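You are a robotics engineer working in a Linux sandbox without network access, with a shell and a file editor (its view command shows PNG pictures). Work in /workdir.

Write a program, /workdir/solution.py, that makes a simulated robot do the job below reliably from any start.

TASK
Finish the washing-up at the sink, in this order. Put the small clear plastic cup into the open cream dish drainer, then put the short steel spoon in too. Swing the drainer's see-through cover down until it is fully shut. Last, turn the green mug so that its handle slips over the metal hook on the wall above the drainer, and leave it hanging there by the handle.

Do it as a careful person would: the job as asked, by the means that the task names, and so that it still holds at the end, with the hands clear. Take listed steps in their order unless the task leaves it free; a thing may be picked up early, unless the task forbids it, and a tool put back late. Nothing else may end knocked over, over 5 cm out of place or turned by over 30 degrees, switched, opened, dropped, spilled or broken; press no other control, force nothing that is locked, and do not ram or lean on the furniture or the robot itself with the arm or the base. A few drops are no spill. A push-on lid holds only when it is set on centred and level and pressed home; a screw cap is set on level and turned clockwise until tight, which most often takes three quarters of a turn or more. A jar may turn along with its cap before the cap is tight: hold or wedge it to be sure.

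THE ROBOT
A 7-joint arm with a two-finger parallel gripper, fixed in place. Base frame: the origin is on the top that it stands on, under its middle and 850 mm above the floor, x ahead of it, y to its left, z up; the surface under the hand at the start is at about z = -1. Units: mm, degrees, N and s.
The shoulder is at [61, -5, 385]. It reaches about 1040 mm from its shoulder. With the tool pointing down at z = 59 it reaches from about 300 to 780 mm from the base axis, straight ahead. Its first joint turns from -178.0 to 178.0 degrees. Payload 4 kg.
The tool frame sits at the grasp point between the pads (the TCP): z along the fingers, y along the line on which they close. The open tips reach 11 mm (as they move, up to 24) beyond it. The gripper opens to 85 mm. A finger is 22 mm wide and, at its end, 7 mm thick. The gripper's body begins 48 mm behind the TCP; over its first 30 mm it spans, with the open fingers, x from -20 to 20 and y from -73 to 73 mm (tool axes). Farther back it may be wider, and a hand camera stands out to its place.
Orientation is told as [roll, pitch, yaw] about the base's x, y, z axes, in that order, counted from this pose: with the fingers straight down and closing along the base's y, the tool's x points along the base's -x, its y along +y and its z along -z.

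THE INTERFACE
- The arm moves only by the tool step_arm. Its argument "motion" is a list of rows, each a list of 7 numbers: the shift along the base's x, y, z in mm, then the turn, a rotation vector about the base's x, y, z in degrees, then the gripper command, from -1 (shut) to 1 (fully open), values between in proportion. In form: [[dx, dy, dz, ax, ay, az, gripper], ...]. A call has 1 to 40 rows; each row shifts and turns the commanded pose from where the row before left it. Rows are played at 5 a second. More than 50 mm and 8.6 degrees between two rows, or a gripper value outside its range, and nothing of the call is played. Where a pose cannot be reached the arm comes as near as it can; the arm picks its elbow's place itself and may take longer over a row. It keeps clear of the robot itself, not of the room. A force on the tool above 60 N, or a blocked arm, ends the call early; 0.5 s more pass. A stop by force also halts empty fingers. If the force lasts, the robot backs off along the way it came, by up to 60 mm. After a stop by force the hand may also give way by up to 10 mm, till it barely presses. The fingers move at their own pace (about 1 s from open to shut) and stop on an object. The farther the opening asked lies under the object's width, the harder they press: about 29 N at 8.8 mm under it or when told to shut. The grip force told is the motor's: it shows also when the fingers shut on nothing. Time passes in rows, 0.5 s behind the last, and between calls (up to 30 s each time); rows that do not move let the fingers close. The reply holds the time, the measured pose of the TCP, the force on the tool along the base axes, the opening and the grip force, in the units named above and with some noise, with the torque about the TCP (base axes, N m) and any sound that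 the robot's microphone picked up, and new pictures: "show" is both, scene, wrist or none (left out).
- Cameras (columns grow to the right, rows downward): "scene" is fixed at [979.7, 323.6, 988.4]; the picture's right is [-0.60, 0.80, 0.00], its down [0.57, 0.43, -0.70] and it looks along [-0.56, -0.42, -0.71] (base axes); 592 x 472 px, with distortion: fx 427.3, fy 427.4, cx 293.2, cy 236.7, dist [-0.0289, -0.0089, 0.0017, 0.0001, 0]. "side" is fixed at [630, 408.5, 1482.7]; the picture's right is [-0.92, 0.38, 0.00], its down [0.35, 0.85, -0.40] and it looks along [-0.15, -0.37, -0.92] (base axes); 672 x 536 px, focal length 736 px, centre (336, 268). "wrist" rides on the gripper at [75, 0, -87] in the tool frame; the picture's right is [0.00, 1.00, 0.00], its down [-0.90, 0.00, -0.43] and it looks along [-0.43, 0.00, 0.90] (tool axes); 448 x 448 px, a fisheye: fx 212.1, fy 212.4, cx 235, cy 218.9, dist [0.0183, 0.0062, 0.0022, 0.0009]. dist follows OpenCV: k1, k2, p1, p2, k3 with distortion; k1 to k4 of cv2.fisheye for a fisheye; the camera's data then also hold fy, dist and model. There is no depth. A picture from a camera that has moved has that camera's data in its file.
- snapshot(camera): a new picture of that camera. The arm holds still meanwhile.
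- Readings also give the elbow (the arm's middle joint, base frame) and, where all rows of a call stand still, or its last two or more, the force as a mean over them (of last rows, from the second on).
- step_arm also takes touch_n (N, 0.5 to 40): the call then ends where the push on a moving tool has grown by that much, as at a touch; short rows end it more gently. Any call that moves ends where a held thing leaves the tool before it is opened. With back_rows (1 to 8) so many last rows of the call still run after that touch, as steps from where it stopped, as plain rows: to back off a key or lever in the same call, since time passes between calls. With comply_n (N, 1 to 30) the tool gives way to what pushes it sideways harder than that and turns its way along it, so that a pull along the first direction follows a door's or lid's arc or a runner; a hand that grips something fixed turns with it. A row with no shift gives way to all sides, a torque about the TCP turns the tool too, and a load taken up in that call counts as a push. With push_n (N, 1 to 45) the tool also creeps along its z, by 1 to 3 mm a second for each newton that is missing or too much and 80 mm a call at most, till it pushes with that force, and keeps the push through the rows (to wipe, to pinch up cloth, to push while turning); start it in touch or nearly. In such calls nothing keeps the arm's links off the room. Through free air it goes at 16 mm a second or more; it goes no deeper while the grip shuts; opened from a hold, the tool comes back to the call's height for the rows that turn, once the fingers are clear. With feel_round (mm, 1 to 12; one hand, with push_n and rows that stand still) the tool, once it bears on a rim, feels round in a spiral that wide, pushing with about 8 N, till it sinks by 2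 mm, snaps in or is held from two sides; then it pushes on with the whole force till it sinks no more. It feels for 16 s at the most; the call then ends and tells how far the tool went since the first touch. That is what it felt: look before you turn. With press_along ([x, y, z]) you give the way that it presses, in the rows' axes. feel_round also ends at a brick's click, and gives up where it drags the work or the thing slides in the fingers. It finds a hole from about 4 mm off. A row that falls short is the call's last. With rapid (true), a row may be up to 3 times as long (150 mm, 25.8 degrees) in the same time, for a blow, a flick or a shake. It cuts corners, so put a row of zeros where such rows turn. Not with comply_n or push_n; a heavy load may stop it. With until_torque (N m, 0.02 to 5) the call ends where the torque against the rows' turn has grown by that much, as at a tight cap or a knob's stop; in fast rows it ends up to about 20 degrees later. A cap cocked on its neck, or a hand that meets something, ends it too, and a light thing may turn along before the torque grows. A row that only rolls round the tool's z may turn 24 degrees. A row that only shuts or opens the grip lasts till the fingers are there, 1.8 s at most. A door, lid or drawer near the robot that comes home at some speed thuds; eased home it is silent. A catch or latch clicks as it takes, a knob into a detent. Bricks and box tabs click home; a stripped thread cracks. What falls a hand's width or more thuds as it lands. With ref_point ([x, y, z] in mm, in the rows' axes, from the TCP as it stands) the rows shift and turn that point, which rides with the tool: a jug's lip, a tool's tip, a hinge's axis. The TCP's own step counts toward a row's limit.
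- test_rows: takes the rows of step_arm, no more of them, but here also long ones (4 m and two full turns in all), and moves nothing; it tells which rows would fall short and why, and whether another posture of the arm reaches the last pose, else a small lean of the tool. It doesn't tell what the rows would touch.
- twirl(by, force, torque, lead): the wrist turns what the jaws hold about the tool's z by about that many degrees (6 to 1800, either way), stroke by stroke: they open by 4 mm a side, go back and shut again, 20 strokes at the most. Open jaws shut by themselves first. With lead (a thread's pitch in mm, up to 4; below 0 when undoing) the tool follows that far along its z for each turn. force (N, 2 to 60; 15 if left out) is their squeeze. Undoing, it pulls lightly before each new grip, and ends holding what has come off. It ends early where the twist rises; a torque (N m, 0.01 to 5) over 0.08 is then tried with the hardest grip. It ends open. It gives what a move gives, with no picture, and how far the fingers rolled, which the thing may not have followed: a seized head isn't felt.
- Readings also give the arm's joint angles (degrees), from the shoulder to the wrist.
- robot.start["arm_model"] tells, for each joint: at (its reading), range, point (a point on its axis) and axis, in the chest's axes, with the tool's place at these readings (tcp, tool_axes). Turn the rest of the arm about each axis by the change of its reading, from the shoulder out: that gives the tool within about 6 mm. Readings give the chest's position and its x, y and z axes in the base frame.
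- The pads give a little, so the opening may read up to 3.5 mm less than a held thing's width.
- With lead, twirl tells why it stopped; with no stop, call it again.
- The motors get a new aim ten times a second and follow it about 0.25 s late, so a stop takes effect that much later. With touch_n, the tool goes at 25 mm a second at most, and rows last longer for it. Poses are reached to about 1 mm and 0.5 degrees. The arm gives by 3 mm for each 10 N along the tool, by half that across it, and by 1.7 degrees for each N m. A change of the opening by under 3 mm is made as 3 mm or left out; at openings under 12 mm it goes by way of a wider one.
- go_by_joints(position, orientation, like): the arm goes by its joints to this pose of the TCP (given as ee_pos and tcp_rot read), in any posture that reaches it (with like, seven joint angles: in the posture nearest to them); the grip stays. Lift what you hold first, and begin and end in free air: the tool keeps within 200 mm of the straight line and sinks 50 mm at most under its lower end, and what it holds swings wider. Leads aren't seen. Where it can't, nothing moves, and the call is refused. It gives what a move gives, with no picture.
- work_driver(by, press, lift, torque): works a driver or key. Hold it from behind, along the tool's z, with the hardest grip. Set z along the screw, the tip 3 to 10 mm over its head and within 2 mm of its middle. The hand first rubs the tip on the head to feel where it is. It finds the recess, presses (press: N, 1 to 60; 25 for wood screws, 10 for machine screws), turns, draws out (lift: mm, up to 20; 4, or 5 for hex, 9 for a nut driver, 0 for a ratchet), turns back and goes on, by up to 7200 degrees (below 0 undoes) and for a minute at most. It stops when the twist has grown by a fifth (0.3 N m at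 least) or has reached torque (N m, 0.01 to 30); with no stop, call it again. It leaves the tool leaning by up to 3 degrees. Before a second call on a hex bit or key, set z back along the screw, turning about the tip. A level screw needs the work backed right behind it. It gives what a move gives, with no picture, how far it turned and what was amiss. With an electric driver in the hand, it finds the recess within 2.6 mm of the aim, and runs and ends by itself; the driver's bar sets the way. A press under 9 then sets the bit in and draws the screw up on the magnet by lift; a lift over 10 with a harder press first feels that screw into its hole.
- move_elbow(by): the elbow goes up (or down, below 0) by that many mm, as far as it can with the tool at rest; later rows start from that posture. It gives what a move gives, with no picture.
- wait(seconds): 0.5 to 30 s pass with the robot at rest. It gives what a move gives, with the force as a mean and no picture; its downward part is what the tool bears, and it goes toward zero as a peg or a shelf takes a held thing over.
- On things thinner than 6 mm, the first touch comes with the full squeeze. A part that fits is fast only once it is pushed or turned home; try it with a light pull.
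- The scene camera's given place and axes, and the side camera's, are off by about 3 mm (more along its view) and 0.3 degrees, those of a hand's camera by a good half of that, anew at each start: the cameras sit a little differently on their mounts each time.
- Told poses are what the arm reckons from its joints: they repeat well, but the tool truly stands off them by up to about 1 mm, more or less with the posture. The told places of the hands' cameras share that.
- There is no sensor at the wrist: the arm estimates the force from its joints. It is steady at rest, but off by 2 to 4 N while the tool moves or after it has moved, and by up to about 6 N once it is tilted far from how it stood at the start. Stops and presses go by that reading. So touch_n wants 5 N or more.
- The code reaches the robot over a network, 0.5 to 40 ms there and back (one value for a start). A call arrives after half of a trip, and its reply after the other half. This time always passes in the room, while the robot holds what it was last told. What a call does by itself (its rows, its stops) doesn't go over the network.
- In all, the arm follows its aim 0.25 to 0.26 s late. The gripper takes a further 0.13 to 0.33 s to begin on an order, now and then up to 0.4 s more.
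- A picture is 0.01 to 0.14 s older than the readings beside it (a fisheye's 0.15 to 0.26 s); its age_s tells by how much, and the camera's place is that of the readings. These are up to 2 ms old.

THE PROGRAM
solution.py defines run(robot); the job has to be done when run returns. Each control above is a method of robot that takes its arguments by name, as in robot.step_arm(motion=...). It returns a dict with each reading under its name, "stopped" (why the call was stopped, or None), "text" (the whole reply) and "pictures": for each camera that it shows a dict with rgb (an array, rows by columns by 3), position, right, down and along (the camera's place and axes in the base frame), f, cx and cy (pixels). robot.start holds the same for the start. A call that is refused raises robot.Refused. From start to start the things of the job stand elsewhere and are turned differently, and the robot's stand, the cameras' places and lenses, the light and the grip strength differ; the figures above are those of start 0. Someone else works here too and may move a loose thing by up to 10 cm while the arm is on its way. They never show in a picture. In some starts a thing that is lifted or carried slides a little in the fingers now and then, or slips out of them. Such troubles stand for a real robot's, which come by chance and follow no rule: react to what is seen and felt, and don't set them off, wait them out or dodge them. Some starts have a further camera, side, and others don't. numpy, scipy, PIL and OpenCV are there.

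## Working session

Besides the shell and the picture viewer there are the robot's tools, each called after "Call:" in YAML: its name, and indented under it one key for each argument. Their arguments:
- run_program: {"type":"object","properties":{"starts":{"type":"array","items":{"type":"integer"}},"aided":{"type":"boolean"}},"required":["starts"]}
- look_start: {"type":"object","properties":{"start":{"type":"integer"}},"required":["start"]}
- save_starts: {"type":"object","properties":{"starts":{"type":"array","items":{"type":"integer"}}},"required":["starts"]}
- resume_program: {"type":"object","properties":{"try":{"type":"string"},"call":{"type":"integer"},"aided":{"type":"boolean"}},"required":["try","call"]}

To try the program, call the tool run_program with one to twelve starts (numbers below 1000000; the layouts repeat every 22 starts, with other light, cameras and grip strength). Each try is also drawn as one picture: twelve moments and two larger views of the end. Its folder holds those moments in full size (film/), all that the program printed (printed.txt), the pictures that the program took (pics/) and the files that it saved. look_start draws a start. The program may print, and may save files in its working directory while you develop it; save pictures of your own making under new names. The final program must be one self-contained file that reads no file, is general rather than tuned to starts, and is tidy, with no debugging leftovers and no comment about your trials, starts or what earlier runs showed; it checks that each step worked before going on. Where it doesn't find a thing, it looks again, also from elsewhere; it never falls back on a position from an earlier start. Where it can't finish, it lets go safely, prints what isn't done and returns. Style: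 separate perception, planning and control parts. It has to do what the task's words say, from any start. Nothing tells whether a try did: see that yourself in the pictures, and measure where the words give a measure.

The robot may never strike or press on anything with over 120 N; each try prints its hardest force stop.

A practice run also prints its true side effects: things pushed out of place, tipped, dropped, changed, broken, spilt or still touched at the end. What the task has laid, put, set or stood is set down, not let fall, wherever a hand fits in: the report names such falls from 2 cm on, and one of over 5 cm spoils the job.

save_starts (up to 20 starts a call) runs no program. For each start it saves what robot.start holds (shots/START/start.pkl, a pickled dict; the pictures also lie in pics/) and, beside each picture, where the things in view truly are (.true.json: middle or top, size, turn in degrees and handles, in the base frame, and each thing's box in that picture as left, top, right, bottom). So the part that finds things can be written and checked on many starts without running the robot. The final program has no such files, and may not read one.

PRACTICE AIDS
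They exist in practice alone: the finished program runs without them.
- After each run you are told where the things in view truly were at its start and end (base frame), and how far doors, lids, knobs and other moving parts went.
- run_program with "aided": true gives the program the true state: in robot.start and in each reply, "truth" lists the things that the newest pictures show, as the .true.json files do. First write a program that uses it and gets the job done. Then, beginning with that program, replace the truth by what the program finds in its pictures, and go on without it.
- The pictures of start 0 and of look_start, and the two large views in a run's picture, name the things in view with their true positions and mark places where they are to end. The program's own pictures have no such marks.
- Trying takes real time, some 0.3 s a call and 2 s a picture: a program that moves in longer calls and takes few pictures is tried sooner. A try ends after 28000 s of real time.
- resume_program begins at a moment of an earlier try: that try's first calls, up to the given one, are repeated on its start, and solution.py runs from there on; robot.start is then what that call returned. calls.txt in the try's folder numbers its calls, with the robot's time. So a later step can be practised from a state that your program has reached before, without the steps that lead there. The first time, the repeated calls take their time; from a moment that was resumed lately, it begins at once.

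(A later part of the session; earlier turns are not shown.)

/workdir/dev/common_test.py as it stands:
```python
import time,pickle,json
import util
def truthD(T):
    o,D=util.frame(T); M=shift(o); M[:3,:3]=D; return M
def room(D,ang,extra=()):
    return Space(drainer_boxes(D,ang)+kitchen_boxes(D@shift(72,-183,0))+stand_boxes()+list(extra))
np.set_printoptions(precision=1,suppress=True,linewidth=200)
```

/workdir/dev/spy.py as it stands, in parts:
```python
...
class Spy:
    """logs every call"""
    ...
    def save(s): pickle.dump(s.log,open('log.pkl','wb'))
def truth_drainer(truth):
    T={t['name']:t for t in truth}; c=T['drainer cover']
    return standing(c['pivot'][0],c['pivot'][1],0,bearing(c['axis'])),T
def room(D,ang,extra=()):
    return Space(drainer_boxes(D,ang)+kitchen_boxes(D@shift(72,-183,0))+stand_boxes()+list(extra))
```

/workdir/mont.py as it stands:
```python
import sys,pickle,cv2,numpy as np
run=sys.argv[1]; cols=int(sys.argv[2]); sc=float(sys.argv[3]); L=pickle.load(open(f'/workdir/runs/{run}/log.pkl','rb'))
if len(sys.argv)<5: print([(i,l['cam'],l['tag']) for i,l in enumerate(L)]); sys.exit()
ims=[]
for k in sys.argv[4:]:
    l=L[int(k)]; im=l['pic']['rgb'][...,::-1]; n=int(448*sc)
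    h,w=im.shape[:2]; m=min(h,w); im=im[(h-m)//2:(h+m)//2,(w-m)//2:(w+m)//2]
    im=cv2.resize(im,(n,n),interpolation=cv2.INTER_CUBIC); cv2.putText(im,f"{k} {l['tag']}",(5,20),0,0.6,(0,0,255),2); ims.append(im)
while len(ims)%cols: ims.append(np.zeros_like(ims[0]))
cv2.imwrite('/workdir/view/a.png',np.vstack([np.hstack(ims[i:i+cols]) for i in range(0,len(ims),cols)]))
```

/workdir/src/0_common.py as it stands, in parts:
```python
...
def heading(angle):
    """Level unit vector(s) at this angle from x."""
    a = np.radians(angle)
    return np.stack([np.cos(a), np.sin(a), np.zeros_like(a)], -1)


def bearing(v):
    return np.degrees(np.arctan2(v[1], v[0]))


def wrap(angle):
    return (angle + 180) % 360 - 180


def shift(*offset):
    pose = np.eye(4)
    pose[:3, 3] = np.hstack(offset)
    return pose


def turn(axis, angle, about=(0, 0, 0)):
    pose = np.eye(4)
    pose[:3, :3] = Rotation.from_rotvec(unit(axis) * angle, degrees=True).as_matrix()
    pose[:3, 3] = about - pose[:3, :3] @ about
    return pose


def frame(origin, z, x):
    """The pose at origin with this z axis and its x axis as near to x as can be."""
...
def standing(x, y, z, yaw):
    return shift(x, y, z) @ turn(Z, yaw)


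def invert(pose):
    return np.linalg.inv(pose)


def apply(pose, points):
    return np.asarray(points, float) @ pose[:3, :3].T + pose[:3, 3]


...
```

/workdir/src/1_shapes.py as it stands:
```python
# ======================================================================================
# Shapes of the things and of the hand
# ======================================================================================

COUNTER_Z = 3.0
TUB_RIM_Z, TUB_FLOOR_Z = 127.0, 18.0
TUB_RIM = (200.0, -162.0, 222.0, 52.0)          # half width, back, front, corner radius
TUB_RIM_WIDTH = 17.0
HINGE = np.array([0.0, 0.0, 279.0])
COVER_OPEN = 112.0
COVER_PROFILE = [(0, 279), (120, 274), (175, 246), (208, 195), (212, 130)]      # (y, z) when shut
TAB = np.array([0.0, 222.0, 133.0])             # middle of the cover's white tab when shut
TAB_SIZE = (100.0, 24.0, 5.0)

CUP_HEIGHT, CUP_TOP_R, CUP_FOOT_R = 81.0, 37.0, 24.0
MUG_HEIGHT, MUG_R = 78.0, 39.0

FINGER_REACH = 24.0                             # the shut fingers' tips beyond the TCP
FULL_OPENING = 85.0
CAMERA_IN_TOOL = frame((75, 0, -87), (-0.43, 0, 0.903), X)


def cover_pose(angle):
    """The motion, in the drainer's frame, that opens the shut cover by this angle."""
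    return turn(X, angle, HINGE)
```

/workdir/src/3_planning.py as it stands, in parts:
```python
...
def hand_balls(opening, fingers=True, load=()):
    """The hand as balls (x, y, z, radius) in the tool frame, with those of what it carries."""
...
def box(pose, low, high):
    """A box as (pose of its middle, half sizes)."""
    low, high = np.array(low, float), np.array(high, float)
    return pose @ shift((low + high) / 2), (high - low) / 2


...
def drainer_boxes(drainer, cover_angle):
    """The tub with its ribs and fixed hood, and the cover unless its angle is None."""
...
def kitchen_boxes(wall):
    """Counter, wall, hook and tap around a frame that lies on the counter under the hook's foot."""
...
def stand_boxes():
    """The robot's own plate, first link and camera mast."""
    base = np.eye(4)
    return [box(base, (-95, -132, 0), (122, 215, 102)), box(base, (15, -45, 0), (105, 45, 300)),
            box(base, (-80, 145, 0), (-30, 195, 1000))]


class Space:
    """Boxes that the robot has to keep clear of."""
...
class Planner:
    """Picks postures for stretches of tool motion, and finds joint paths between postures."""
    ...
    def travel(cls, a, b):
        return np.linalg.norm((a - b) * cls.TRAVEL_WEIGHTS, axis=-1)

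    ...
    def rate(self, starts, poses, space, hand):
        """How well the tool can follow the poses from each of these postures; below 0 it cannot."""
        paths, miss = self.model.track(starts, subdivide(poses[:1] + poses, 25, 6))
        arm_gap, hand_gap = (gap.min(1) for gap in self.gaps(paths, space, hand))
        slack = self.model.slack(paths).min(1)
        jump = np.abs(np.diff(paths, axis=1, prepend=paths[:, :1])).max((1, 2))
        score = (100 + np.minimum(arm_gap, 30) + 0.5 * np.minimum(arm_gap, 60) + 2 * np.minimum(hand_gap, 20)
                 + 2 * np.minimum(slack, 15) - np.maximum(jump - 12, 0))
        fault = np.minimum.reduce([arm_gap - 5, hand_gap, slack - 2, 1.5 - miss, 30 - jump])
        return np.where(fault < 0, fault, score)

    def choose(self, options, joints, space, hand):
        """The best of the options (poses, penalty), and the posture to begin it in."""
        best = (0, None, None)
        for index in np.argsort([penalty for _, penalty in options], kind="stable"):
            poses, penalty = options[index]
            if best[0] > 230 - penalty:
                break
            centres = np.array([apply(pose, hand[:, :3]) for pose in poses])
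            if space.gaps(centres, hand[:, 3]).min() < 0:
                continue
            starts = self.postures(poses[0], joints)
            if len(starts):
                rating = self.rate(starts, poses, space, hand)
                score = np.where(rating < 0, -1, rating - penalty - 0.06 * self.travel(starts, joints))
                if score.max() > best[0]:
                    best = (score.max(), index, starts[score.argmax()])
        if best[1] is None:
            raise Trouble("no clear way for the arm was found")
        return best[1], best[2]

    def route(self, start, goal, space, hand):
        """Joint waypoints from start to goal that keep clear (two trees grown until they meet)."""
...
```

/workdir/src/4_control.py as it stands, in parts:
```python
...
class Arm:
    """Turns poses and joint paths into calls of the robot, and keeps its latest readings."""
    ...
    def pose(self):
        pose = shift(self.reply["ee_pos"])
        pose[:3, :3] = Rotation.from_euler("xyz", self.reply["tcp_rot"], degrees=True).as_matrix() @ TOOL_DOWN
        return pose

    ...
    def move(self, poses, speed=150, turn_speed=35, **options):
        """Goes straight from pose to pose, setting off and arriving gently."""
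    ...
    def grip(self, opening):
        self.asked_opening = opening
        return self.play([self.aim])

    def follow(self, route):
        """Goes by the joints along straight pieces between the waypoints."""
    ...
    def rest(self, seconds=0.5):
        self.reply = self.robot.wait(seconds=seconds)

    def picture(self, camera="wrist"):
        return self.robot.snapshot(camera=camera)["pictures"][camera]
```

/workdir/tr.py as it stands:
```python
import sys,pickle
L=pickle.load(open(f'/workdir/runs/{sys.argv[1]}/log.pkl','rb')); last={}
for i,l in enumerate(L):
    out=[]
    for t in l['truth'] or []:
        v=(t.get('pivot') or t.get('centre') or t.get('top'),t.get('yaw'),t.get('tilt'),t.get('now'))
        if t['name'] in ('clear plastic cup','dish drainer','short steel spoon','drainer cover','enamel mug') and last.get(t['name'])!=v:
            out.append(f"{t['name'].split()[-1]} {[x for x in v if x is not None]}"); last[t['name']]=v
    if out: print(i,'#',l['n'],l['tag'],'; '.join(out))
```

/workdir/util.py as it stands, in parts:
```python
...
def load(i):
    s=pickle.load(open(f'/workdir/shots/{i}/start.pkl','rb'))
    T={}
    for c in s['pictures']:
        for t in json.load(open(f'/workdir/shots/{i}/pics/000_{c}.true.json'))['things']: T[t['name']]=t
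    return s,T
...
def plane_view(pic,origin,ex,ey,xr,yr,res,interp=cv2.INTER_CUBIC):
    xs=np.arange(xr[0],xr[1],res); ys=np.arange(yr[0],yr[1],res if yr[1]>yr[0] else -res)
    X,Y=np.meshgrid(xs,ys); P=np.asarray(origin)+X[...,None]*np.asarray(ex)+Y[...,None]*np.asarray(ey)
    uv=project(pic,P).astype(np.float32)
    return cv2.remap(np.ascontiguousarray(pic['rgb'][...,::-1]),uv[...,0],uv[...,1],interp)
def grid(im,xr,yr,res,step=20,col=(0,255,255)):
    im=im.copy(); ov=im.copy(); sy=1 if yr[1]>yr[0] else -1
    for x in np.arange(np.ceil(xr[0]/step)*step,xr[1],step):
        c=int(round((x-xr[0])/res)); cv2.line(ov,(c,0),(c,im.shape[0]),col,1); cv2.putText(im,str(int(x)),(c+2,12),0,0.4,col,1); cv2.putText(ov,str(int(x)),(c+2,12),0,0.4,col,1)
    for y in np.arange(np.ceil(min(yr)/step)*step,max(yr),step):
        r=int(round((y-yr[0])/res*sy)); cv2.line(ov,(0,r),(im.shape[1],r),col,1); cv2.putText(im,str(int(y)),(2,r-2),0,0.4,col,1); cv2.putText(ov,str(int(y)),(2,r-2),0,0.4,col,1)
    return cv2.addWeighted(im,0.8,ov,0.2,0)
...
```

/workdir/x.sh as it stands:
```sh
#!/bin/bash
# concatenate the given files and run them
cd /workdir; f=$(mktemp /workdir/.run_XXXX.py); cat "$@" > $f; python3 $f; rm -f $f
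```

```bash
cd /workdir && python3 - <<'E'
p='/workdir/src/3_planning.py'; s=open(p).read()
s=s.replace("""(100 + np.minimum(arm_gap, 30) + 0.5 * np.minimum(arm_gap, 60) + 2 * np.minimum(hand_gap, 20)""","""(100 + np.minimum(arm_gap, 20) + np.minimum(arm_gap, 40) + 2 * np.minimum(hand_gap, 20)""")
s=s.replace("0.06 * self.travel(starts, joints)","0.15 * self.travel(starts, joints)")
open(p,'w').write(s)
E
cat > dev/exp.py <<'E'
def rim_grip(radius,height,lean,side):
    return frame((radius,0,height),-(np.cos(np.radians(lean))*Z+np.sin(np.radians(lean))*X),side*Y)
def viewpoint(eye,target,up,raise_by=0):
    eye=np.array(eye,float)
    return frame(eye,np.array(target)-eye,np.array(up,float))@turn(Y,-raise_by)@invert(CAMERA_IN_TOOL)
def run(robot):
    robot=Spy(robot)
    try: job(Exp(robot))
    finally: robot.save()
class Exp:
    def __init__(s,robot):
        s.robot=robot
        if 'arm_model' not in robot.start: robot.start['arm_model']=MODEL
        s.A=Arm(robot); s.P=Planner(s.A.model)
    def goto(s,q,sp,hand):
        r=s.P.route(s.A.joints,q,sp,hand); print('route',len(r)); assert not s.A.follow(r)
    def snap(s,tag,cam='wrist'):
        s.robot.tag=tag; s.A.rest(); return s.A.picture(cam)
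    def truth(s,name):
        for cam in ('wrist','side','scene'):
            for t in s.robot.snapshot(camera=cam)['truth']:
                if t['name']==name: return t
    def look(s,poses,sp,tag,w=85,load=()):
        h=hand_balls(w,load=load)
        try: k,q=s.P.choose([([p],i*3) for i,p in enumerate(poses)],s.A.joints,sp,h)
        except Trouble: print('no view',tag); return
        s.goto(q,sp,h); s.snap(tag)
E
cat > dev/e4.py <<'E'
def job(E):
    A,P,robot=E.A,E.P,E.robot; goto,snap,truth=E.goto,E.snap,E.truth
    D,T=truth_drainer(robot.start['truth']); yaw=bearing(D[:3,0]); sp=room(D,112)
    E.look([D@frame((180,290,230),-Z,X)],sp,'survey')
    c=truth('clear plastic cup')['centre']; print(c)
    opts=[];meta=[]
    for a in range(0,360,30):
      for side in (1,-1):
        for b in (60,90,120):
            G=rim_grip(36,76,7,side); pick=standing(c[0],c[1],3,yaw+a)@G; place=D@standing(-105,40,18,b)@G
            if abs(wrap(a-b))>150: continue
            opts.append(([pick@shift(0,0,-70),pick,shift(0,0,150)@pick,D@standing(-60,170,153,b)@G,shift(0,0,120)@place,place,place@shift(0,0,-60)],abs(wrap(a-b))*0.05)); meta.append((a,side,b))
    k,q=P.choose(opts,A.joints,sp,hand_balls(36)); print(meta[k],q); w=opts[k][0]
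    A.grip(36); goto(q,sp,hand_balls(36)); snap('cuphover')
    d=np.array(truth('clear plastic cup')['centre'])-c; print('moved',d)
    w[:3]=[shift(d)@x for x in w[:3]]
    A.move([w[0]]); snap('cuphover'); A.move([w[1]],80); snap('cupat'); A.grip(0); snap('cupgrip'); assert not A.move([w[2]],100); snap('cuplift'); print(truth('clear plastic cup'))
    assert not A.move([w[3],w[4],shift(0,0,12)@w[5]]); snap('cupover'); A.move([shift(0,0,-8)@w[5]],15,touch_n=5); print(A.pose[:3,3]-w[5][:3,3])
    A.grip(30); A.move([w[6]],80); snap('cupleft'); print(truth('clear plastic cup'))
    opts=[];meta=[]
    for skew in (0,10,20,30):
        for side in (1,-1):
            G=turn(Z,skew,TAB)@frame(TAB+[0,22,0],-Y,side*X)
            path=[D@cover_pose(a)@G for a in np.linspace(112,4,19)]
            opts.append(([path[0]@shift(0,0,-60)]+path,abs(skew))); meta.append((skew,side))
    k,q=P.choose(opts,A.joints,room(D,None),hand_balls(30,False)); print(meta[k],q); w=opts[k][0]
    A.grip(35); goto(q,sp,hand_balls(35)); snap('tabhover'); A.move([w[1]],60); snap('tabat'); A.grip(0); snap('tabgrip')
    assert not A.move(w[2:],100,25)
    snap('tabend'); A.grip(16); A.move([shift(D[:3,1]*5)@A.aim],20); snap('tabloose'); print(truth('drainer cover'))
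    A.move([shift(0,0,-22)@A.aim],15,touch_n=5); snap('tabdown'); print(truth('drainer cover'))
    A.move([A.aim@shift(0,0,-60)],40); snap('tableft'); print(truth('drainer cover'))
    sp=room(D,0); A.grip(85); H=np.array([72,-155,505.])
    for eye in ([-60,-70,560],[-50,-90,500],[-20,-30,560],[40,20,560],[-30,-80,630]):
        E.look([D@viewpoint(eye,H,up,r) for r in (10,20,0,30) for up in ([0,0,1],[0,1,1],[0,1,0])],sp,'hook')
    m=truth('enamel mug'); c=np.array(m['centre'])-15.5*heading(m['yaw']); Mg=standing(c[0],c[1],3,m['yaw'])
    sp=room(D,0,[box(Mg,(-40,-40,0),(72,40,80))])
    for eye in ([30,0,240],[40,110,190],[40,-110,190],[-90,60,190]):
        E.look([Mg@viewpoint(eye,[25,0,50],heading(a),r) for r in (10,0,20) for a in range(0,360,45)],sp,'mug')
E
cat src/0_common.py src/1_shapes.py src/3_planning.py src/4_control.py dev/spy.py dev/exp.py dev/e4.py > solution.py
```

```text
(no output)
```

Call:
run_program:
  starts: [2]
  aided: true

```text
start 2: the program ran to its end; ended at 155 s after 100 calls; force stops 0; side effects: none; picture: runs/006_start2/film.png
truly, at the start (base frame, mm): clear plastic cup middle [409.0, 448.0, 44.0], turned 48.0 degrees; dish drainer top [372.0, 106.0, 18.0], turned -45.0 degrees; short steel spoon middle [337.0, 398.0, 7.0], turned 45.0 degrees; drainer cover middle [488.0, 117.0, 421.0], turned to 112.0 degrees (shut 0.0, open 112.0); enamel mug middle [633.0, 329.0, 42.0], turned -45.0 degrees; drainer wall hook top [649.0, 58.0, 486.0], turned -135.0 degrees; covered dish drainer middle [471.0, 134.0, 140.0], turned -45.0 degrees
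truly, at the end (base frame, mm): clear plastic cup middle [385.0, 72.0, 58.0], turned 19.0 degrees; dish drainer top [373.0, 105.0, 18.0], turned -45.0 degrees; short steel spoon middle [337.0, 398.0, 7.0], turned 45.0 degrees; drainer cover middle [401.0, 204.0, 221.0], turned to -0.0 degrees (shut 0.0, open 112.0); enamel mug middle [633.0, 329.0, 42.0], turned -45.0 degrees; drainer wall hook top [649.0, 58.0, 486.0], turned -135.0 degrees; covered dish drainer middle [472.0, 134.0, 140.0], turned -45.0 degrees; kitchen tap lever middle [866.0, 317.0, 53.0], turned to 0.0 degrees (shut 0.0, open 80.0)
truly, parts that move: drainer cover turns from 0 (shut) to 112 (open) degrees: 112 at the start, -0 to 112 on the way, -0 at the end; kitchen tap lever turns from 0 (shut) to 80 (open) degrees: 0 at the start, 0 to 0 on the way, 0 at the end
-5, -4, -1, 118, 100, -10, 13]  ['mean force: [4.32, 4.84, 0.23]']
# 79 snap wrist hook -> 24
route 4
# 80 go_by 0 t 113.9 [610.4, 196.7, 509.6] F [2.6, 1.2, 0.8] w 85.1 0.1 q [7, 6, -21, 115, 110, 16, -61] ('like err', np.float64(5.6)) 
# 81 go_by 0 t 117.2 [618.2, 152.1, 465.0] F [4.8, 2.5, -1.7] w 85.1 0.1 q [28, 21, -17, 115, 103, 62, -112] ('like err', np.float64(0.5)) 
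# 82 go_by 0 t 119.6 [575.5, 107.2, 482.1] F [4.6, 3.9, -2.1] w 85.1 0.2 q [36, 31, -15, 116, 98, 91, -145] ('like err', np.float64(0.7)) 
# 83 wait 0 t 120.6 [575.6, 107.0, 482.2] F [4.7, 3.7, -2.1] w 85.1 0.2 q [36, 31, -15, 116, 98, 91, -145]  ['mean force: [4.69, 3.76, -2.12]']
# 84 snap wrist hook -> 25
route 3
# 85 go_by 0 t 124.5 [595.8, 129.4, 389.9] F [2.4, 3.2, 0.0] w 85.1 0.1 q [28, 15, 0, 127, 125, 32, -144] ('like err', np.float64(1.7)) 
# 86 go_by 0 t 127.2 [566.5, 40.8, 522.3] F [3.2, 3.3, 0.4] w 85.1 0.1 q [12, -7, 11, 121, 130, -8, -126] ('like err', np.float64(5.7)) 
# 87 wait 0 t 128.2 [566.6, 41.0, 521.8] F [3.0, 3.3, 0.4] w 85.1 0.0 q [12, -7, 11, 121, 130, -8, -126]  ['mean force: [3.03, 3.26, 0.41]']
# 88 snap wrist hook -> 26
# 89 snap wrist hook -> 27
route 4
# 90 go_by 0 t 130.1 [587.4, 141.6, 568.7] F [3.5, 0.5, -0.1] w 85.1 0.1 q [15, -2, 10, 108, 130, -25, -111] ('like err', np.float64(2.8)) 
# 91 go_by 0 t 133.2 [661.7, 218.6, 543.5] F [1.6, 3.0, 1.2] w 85.1 0.1 q [24, 16, 23, 84, 129, -47, -64] ('like err', np.float64(0.8)) 
# 92 go_by 0 t 136.3 [683.2, 309.0, 478.4] F [2.1, 1.7, 3.3] w 85.1 0.1 q [31, 35, 34, 61, 126, -70, -16] ('like err', np.float64(0.5)) 
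# 93 go_by 0 t 139.1 [689.2, 357.8, 319.9] F [1.8, 1.7, 2.3] w 85.1 0.1 q [37, 56, 42, 43, 130, -80, 25] ('like err', np.float64(0.6)) 
# 94 go_by 0 t 141.8 [641.5, 387.2, 150.7] F [2.2, 2.1, 1.0] w 85.1 0.1 q [44, 76, 52, 25, 133, -90, 66] ('like err', np.float64(1.3)) 
# 95 wait 0 t 142.9 [641.5, 386.9, 150.8] F [2.4, 1.8, 0.9] w 85.1 0.0 q [44, 76, 52, 25, 133, -90, 66]  ['mean force: [2.37, 1.92, 0.96]']
# 96 snap wrist mug -> 28
no view mug
no view mug
route 3
# 97 go_by 0 t 147.2 [628.4, 438.3, 162.1] F [1.9, 0.5, 0.0] w 85.1 0.1 q [52, 77, 61, 25, 132, -88, 1] ('like err', np.float64(1.4)) 
# 98 go_by 0 t 153.8 [613.6, 341.1, 147.7] F [1.9, 1.3, -0.7] w 85.1 0.1 q [65, 79, 71, 50, 140, -78, -116] ('like err', np.float64(2.4)) 
# 99 wait 0 t 154.8 [613.6, 341.4, 148.2] F [1.8, 0.9, -0.4] w 85.1 0.1 q [65, 79, 71, 50, 140, -78, -116]  ['mean force: [1.91, 1.0, -0.4]']
# 100 snap wrist mug -> 29
```

```bash
cd /workdir && python3 tr.py 006_start2; grep -E "step_|^\(|moved|heard" runs/006_start2/printed.txt | sed -E "s/\['mean force[^]]*\]'\]//" | cut -c1-190; python3 mont.py 006_start2 4 1 | tr -d "'" | sed 's/wrist, //g' | cut -c1-900
```

```text
0 # 5 survey cup [[409.0, 448.0, 44.0], 48.0, 0]; drainer [[372.0, 106.0, 18.0], -45.0]; spoon [[337.0, 398.0, 7.0], 45.0, 4]; cover [[492.0, 113.0, 279.0], 112.0]; mug [[633.0, 329.0, 42.0], -45.0, 0]
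6 # 22 cupgrip cup [[405.0, 450.0, 45.0], 48.0, 2]
7 # 25 cuplift cup [[404.0, 449.0, 192.0], 48.0, 3]
9 # 29 cupover cup [[386.0, 72.0, 69.0], 18.0, 4]
10 # 34 cupleft cup [[385.0, 73.0, 58.0], 19.0, 0]
14 # 48 tabgrip cover [[492.0, 113.0, 279.0], 111.9]
15 # 51 tabend cup [[385.0, 72.0, 58.0], 19.0, 0]; drainer [[373.0, 105.0, 18.0], -45.0]; cover [[493.0, 112.0, 279.0], 4.1]
16 # 55 tabloose cover [[493.0, 112.0, 279.0], 2.7]
18 # 59 tabdown cover [[493.0, 112.0, 279.0], -0.0]
(120, -1, 90) [ 96.2  72.   79.8  86.9 -67.9  75.1  62. ]
# 7 step_ 1 t 17.4 [414.2, 445.6, 230.2] F [0.4, 0.3, 1.9] w 36.9 0.0 q [30, 51, -43, 73, 35, 68, -30]  
moved [0. 0. 0.]
# 14 step_ 1 t 26.9 [365.8, 459.5, 148.7] F [1.2, -0.8, -1.2] w 36.9 0.0 q [95, 69, 75, 87, -64, 72, 60]  
# 17 step_ 7 t 29.9 [374.2, 457.1, 78.6] F [-0.5, 0.9, 0.4] w 36.9 0.0 q [93, 75, 71, 87, -70, 66, 62]  
# 20 step_ 1 t 32.5 [374.7, 457.7, 81.4] F [-0.2, 1.2, 2.9] w 6.5 35.4 q [94, 75, 71, 87, -70, 66, 62]  
# 23 step_ 10 t 36.1 [374.0, 457.2, 230.1] F [0.3, 2.4, -0.6] w 6.5 35.8 q [95, 63, 80, 82, -58, 79, 58]  
# 27 step_ 20 t 41.7 [363.2, 92.5, 106.2] F [1.3, 1.6, 1.6] w 6.5 35.3 q [69, 60, 72, 136, -81, 50, 105]  
# 30 step_ 7 t 44.3 [364.5, 92.6, 96.6] F [1.4, 1.5, -0.6] w 6.5 36.3 q [68, 61, 70, 136, -84, 49, 106]  ["stopped in row 5: the force on the tool changed by as much as was asked; the comman
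# 31 step_ 1 t 45.5 [364.5, 92.7, 96.6] F [1.6, 1.9, -1.2] w 30.0 0.1 q [68, 61, 70, 136, -84, 49, 106]  
# 32 step_ 6 t 47.2 [358.5, 97.7, 153.7] F [1.2, 1.2, -0.5] w 30.0 0.1 q [74, 53, 79, 135, -69, 51, 96]  
(30, 1) [ 29.1   7.   50.1  75.8 -42.6 102.3  51.5]
# 36 step_ 1 t 50.1 [358.5, 97.4, 153.3] F [1.2, 1.0, -0.7] w 34.8 0.0 q [74, 53, 79, 135, -69, 51, 96]  
# 43 step_ 8 t 61.6 [452.5, 137.0, 557.6] F [1.2, 1.1, 2.2] w 34.8 0.0 q [31, 6, 44, 85, -41, 91, 51]  
# 46 step_ 1 t 64.2 [452.2, 136.8, 557.3] F [0.9, 0.8, 2.1] w 6.1 35.9 q [31, 6, 44, 85, -41, 91, 51]  
# 49 step_ 38 t 73.3 [306.3, 282.4, 150.3] F [2.6, 6.6, -0.6] w 6.1 36.2 q [88, 78, -13, 111, 74, 96, -104]  
# 52 step_ 1 t 75.5 [306.6, 282.2, 149.9] F [4.3, 3.4, -0.4] w 16.0 0.5 q [88, 78, -13, 111, 73, 96, -104]  
# 53 step_ 2 t 76.5 [303.0, 286.0, 150.3] F [6.0, 2.9, -3.2] w 16.0 0.5 q [88, 78, -13, 110, 73, 97, -103]  
# 57 step_ 8 t 80.1 [303.2, 285.9, 129.5] F [3.6, 4.7, 0.4] w 16.0 0.2 q [88, 82, -13, 108, 74, 97, -104]  ["stopped in row 8: the force on the tool changed by as much as was asked; the comm
# 61 step_ 10 t 83.7 [245.1, 301.5, 132.1] F [6.5, 1.6, -2.1] w 16.0 0.0 q [94, 81, -17, 103, 68, 100, -102]  
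# 65 step_ 1 t 86.5 [245.5, 301.2, 132.4] F [5.5, 2.5, -1.8] w 85.1 0.0 q [94, 81, -17, 103, 68, 100, -102]  
[(0, survey), (1, survey), (2, cuphover), (3, cuphover), (4, cuphover), (5, cupat), (6, cupgrip), (7, cuplift), (8, cuplift), (9, cupover), (10, cupleft), (11, cupleft), (12, tabhover), (13, tabat), (14, tabgrip), (15, tabend), (16, tabloose), (17, tabloose), (18, tabdown), (19, tabdown), (20, tableft), (21, tableft), (22, hook), (23, hook), (24, hook), (25, hook), (26, hook), (27, hook), (28, mug), (29, mug)]
```

```bash
cd /workdir && python3 mont.py 006_start2 4 1 3 7 10 12 22 23 25 28
```

```text
(no output)
```

View /workdir/view/a.png

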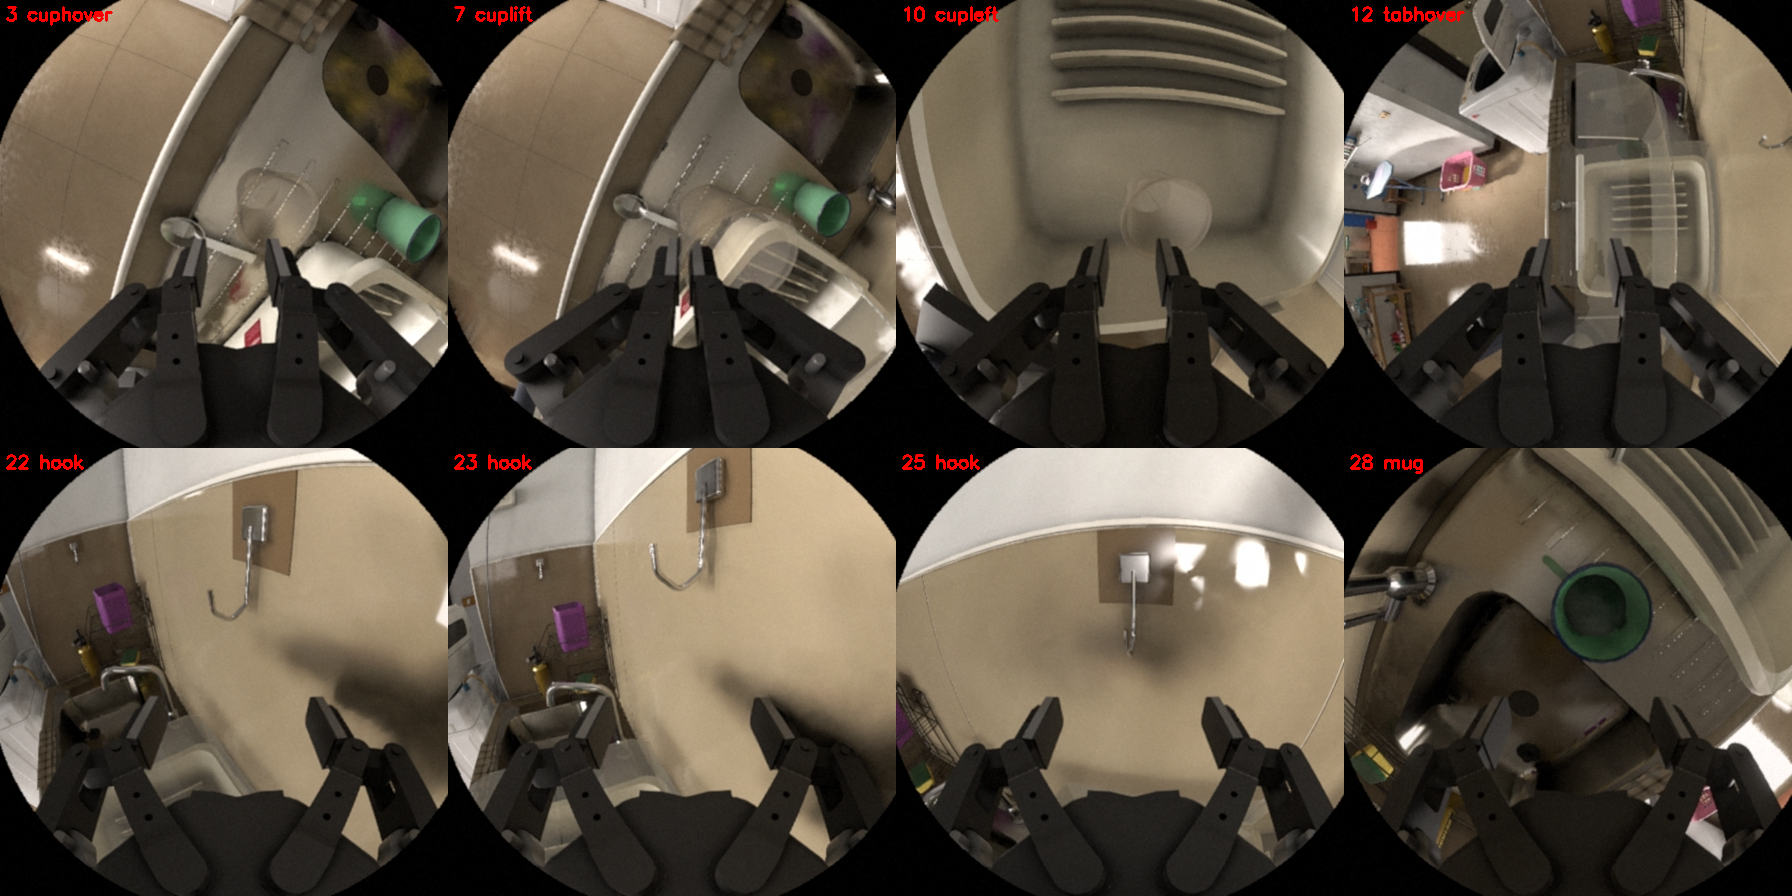

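```bash
cd /workdir && cat > dev/t3.py <<'E'
from util import *
s,T=util.load(2); D=truthD(T); o=D[:3,3]; R=D[:3,:3]
L=pickle.load(open('runs/006_start2/log.pkl','rb'))
xr=(-195,-125); yr=(590,470); res=0.25
h=[grid(plane_view(L[k]['pic'],o+R@[72,0,0],R[:,1],R[:,2],xr,yr,res),xr,yr,res,10) for k in (22,23)]
xr=(22,122); yr=(620,500)
h+=[grid(plane_view(L[k]['pic'],o+R@[0,-183,0],R[:,0],R[:,2],xr,yr,res),xr,yr,res,10) for k in (25,22)]
top=np.hstack(h)
ims=[]
xr=(-50,90); yr=(100,-10); res=0.31
def mugview(pic,m):
    c=np.array(m['centre'])-15.5*heading(m['yaw']); c[2]=3
    im=plane_view(pic,c,heading(m['yaw']),Z,xr,yr,res); print((pic['position']-c)@turn(Z,m['yaw'])[:3,:3])
    return grid((255*(im/255.)**0.7).astype(np.uint8),xr,yr,res,10)
ims.append(mugview(L[29]['pic'],T['enamel mug']))
s,T=util.load(0); L0=pickle.load(open('runs/003_start0/log.pkl','rb'))
s1,T1=util.load(14); ims.append(mugview(s1['pictures']['scene'],T1['enamel mug']))
s1,T1=util.load(22); ims.append(mugview(s1['pictures']['scene'],T1['enamel mug']))
b=np.hstack(ims); w=min(b.shape[1],top.shape[1])
cv2.imwrite('view/a.png',np.vstack([top[:,:w],b[:,:w]]))
E
./x.sh src/0_common.py src/1_shapes.py src/3_planning.py dev/common_test.py dev/t3.py
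```

```text
[-91.   60.2 191.1]
[-423.9  769.2  957.8]
[ 224.3 -407.2  939.7]
```

View /workdir/view/a.png

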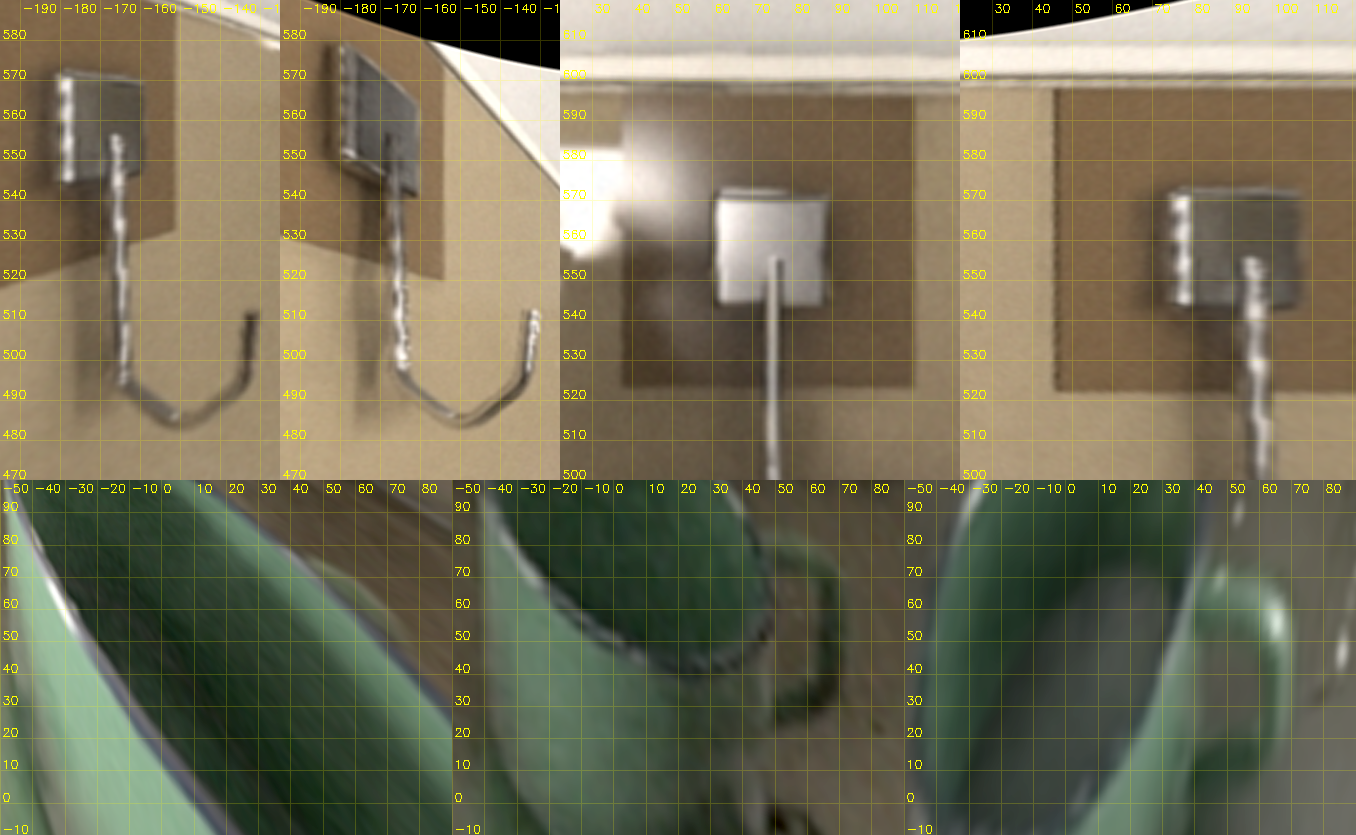

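```bash
cd /workdir && cat > dev/e5.py <<'E'
def hang_pose(hook,at,bar,swing,pitch,skew):
    R=turn(Z,-skew)@turn(Y,pitch)@turn(X,-swing)@frame((0,0,0),-X,-Y)
    return hook@shift(at)@R@shift(-np.array(bar,float))
MUGB=[(0,0,22,44),(0,0,56,44),(60,0,30,14),(60,0,58,14)]
def carried(G,balls): 
    b=np.array(balls,float); b[:,:3]=apply(invert(G),b[:,:3]); return b.tolist()
def job(E):
    A,P,robot=E.A,E.P,E.robot; goto,snap,truth=E.goto,E.snap,E.truth
    D=standing(492.5,112.5,0,45); Wl=D@shift(72,-175,0)
    def room(extra=()): return Space(drainer_boxes(D,0)+kitchen_boxes(Wl)+stand_boxes()+list(extra))
    Mg=standing(*(np.array([633,329,3.])-15.5*heading(-45)),-45)
    sp=room([box(Mg,(-40,-40,0),(72,40,80))])
    G=rim_grip(37,72,0,1)
    G=turn(Z,180)@rim_grip(37,72,0,-1); print(G)
    pick=Mg@G
    k,q=P.choose([([shift(0,0,70)@pick,pick,shift(0,0,120)@pick],0)],A.joints,room(),hand_balls(36)); print(q)
    A.grip(36); goto(q,sp,hand_balls(36)); snap('mughover'); A.move([pick],80); snap('mugat'); A.grip(0); snap('muggrip')
    assert not A.move([shift(0,0,120)@pick],100); snap('muglift')
    bar=(67,0,45); opts=[]; meta=[]
    for skew in (10,20,30):
        path=[hang_pose(Wl,(0,70,535),bar,0,10,skew),hang_pose(Wl,(0,27,535),bar,0,10,skew),hang_pose(Wl,(0,27,497),bar,0,10,skew)]
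        path+=[hang_pose(Wl,(0,25,495),bar,s,10+s/6,skew) for s in (10,20,30,40,50,60)]
        path=[p@G for p in path]; path.append(path[-1]@shift(0,0,-70)); opts.append((path,abs(skew-20))); meta.append(skew)
    k,q=P.choose(opts,A.joints,room(),hand_balls(20,False)); print(meta[k],q); w=opts[k][0]
    goto(q,room(),hand_balls(6,load=carried(G,MUGB))); snap('prehang')
    A.move([w[1]],40); snap('above'); snap('above','scene')
    A.move([w[2]],20,touch_n=6); snap('in'); 
    A.move(w[3:-1],40,15); snap('swung'); snap('swung','scene'); A.grip(28); snap('open'); A.move([w[-1]],40); snap('left'); A.rest(3); snap('left'); snap('left','scene'); snap('left','side')
E
python3 -c "
import pickle; print('MODEL=',pickle.load(open('shots/2/start.pkl','rb'))['arm_model'])" > dev/model.py
cat src/0_common.py src/1_shapes.py src/3_planning.py src/4_control.py dev/spy.py dev/exp.py dev/model.py dev/e5.py > solution.py
```

```text
(no output)
```

Call:
resume_program:
  try: "006_start2"
  call: 65
  aided: true

```text
start 2: the program crashed; ended at 87 s after 0 calls; force stops 0; side effects: none; picture: runs/007_start2/film.png
truly, at the start (base frame, mm): clear plastic cup middle [409.0, 448.0, 44.0], turned 48.0 degrees; dish drainer top [372.0, 106.0, 18.0], turned -45.0 degrees; short steel spoon middle [337.0, 398.0, 7.0], turned 45.0 degrees; drainer cover middle [488.0, 117.0, 421.0], turned to 112.0 degrees (shut 0.0, open 112.0); enamel mug middle [633.0, 329.0, 42.0], turned -45.0 degrees; drainer wall hook top [649.0, 58.0, 486.0], turned -135.0 degrees; covered dish drainer middle [471.0, 134.0, 140.0], turned -45.0 degrees
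truly, at the end (base frame, mm): clear plastic cup middle [385.0, 72.0, 58.0], turned 19.0 degrees; dish drainer top [373.0, 105.0, 18.0], turned -45.0 degrees; short steel spoon middle [337.0, 398.0, 7.0], turned 45.0 degrees; drainer cover middle [401.0, 204.0, 221.0], turned to -0.0 degrees (shut 0.0, open 112.0); enamel mug middle [633.0, 329.0, 42.0], turned -45.0 degrees; drainer wall hook top [649.0, 58.0, 486.0], turned -135.0 degrees; covered dish drainer middle [472.0, 134.0, 140.0], turned -45.0 degrees
truly, parts that move: drainer cover turns from 0 (shut) to 112 (open) degrees: 112 at the start, -0 to 112 on the way, -0 at the end
[[  0.   1.   0. -37.]
 [  1.  -0.   0.   0.]
 [  0.   0.  -1.  72.]
 [  0.   0.   0.   1.]]
Traceback (most recent call last):
  File "solution.py", line 528, in run
    try: job(Exp(robot))
         ~~~^^^^^^^^^^^^
  File "solution.py", line 564, in job
    k,q=P.choose([([shift(0,0,70)@pick,pick,shift(0,0,120)@pick],0)],A.joints,room(),hand_balls(36)); print(q)
        ~~~~~~~~^^^^^^^^^^^^^^^^^^^^^^^^^^^^^^^^^^^^^^^^^^^^^^^^^^^^^^^^^^^^^^^^^^^^^^^^^^^^^^^^^^^^
  File "solution.py", line 346, in choose
    raise Trouble("no clear way for the arm was found")
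<run_path>.Trouble: no clear way for the arm was found
```

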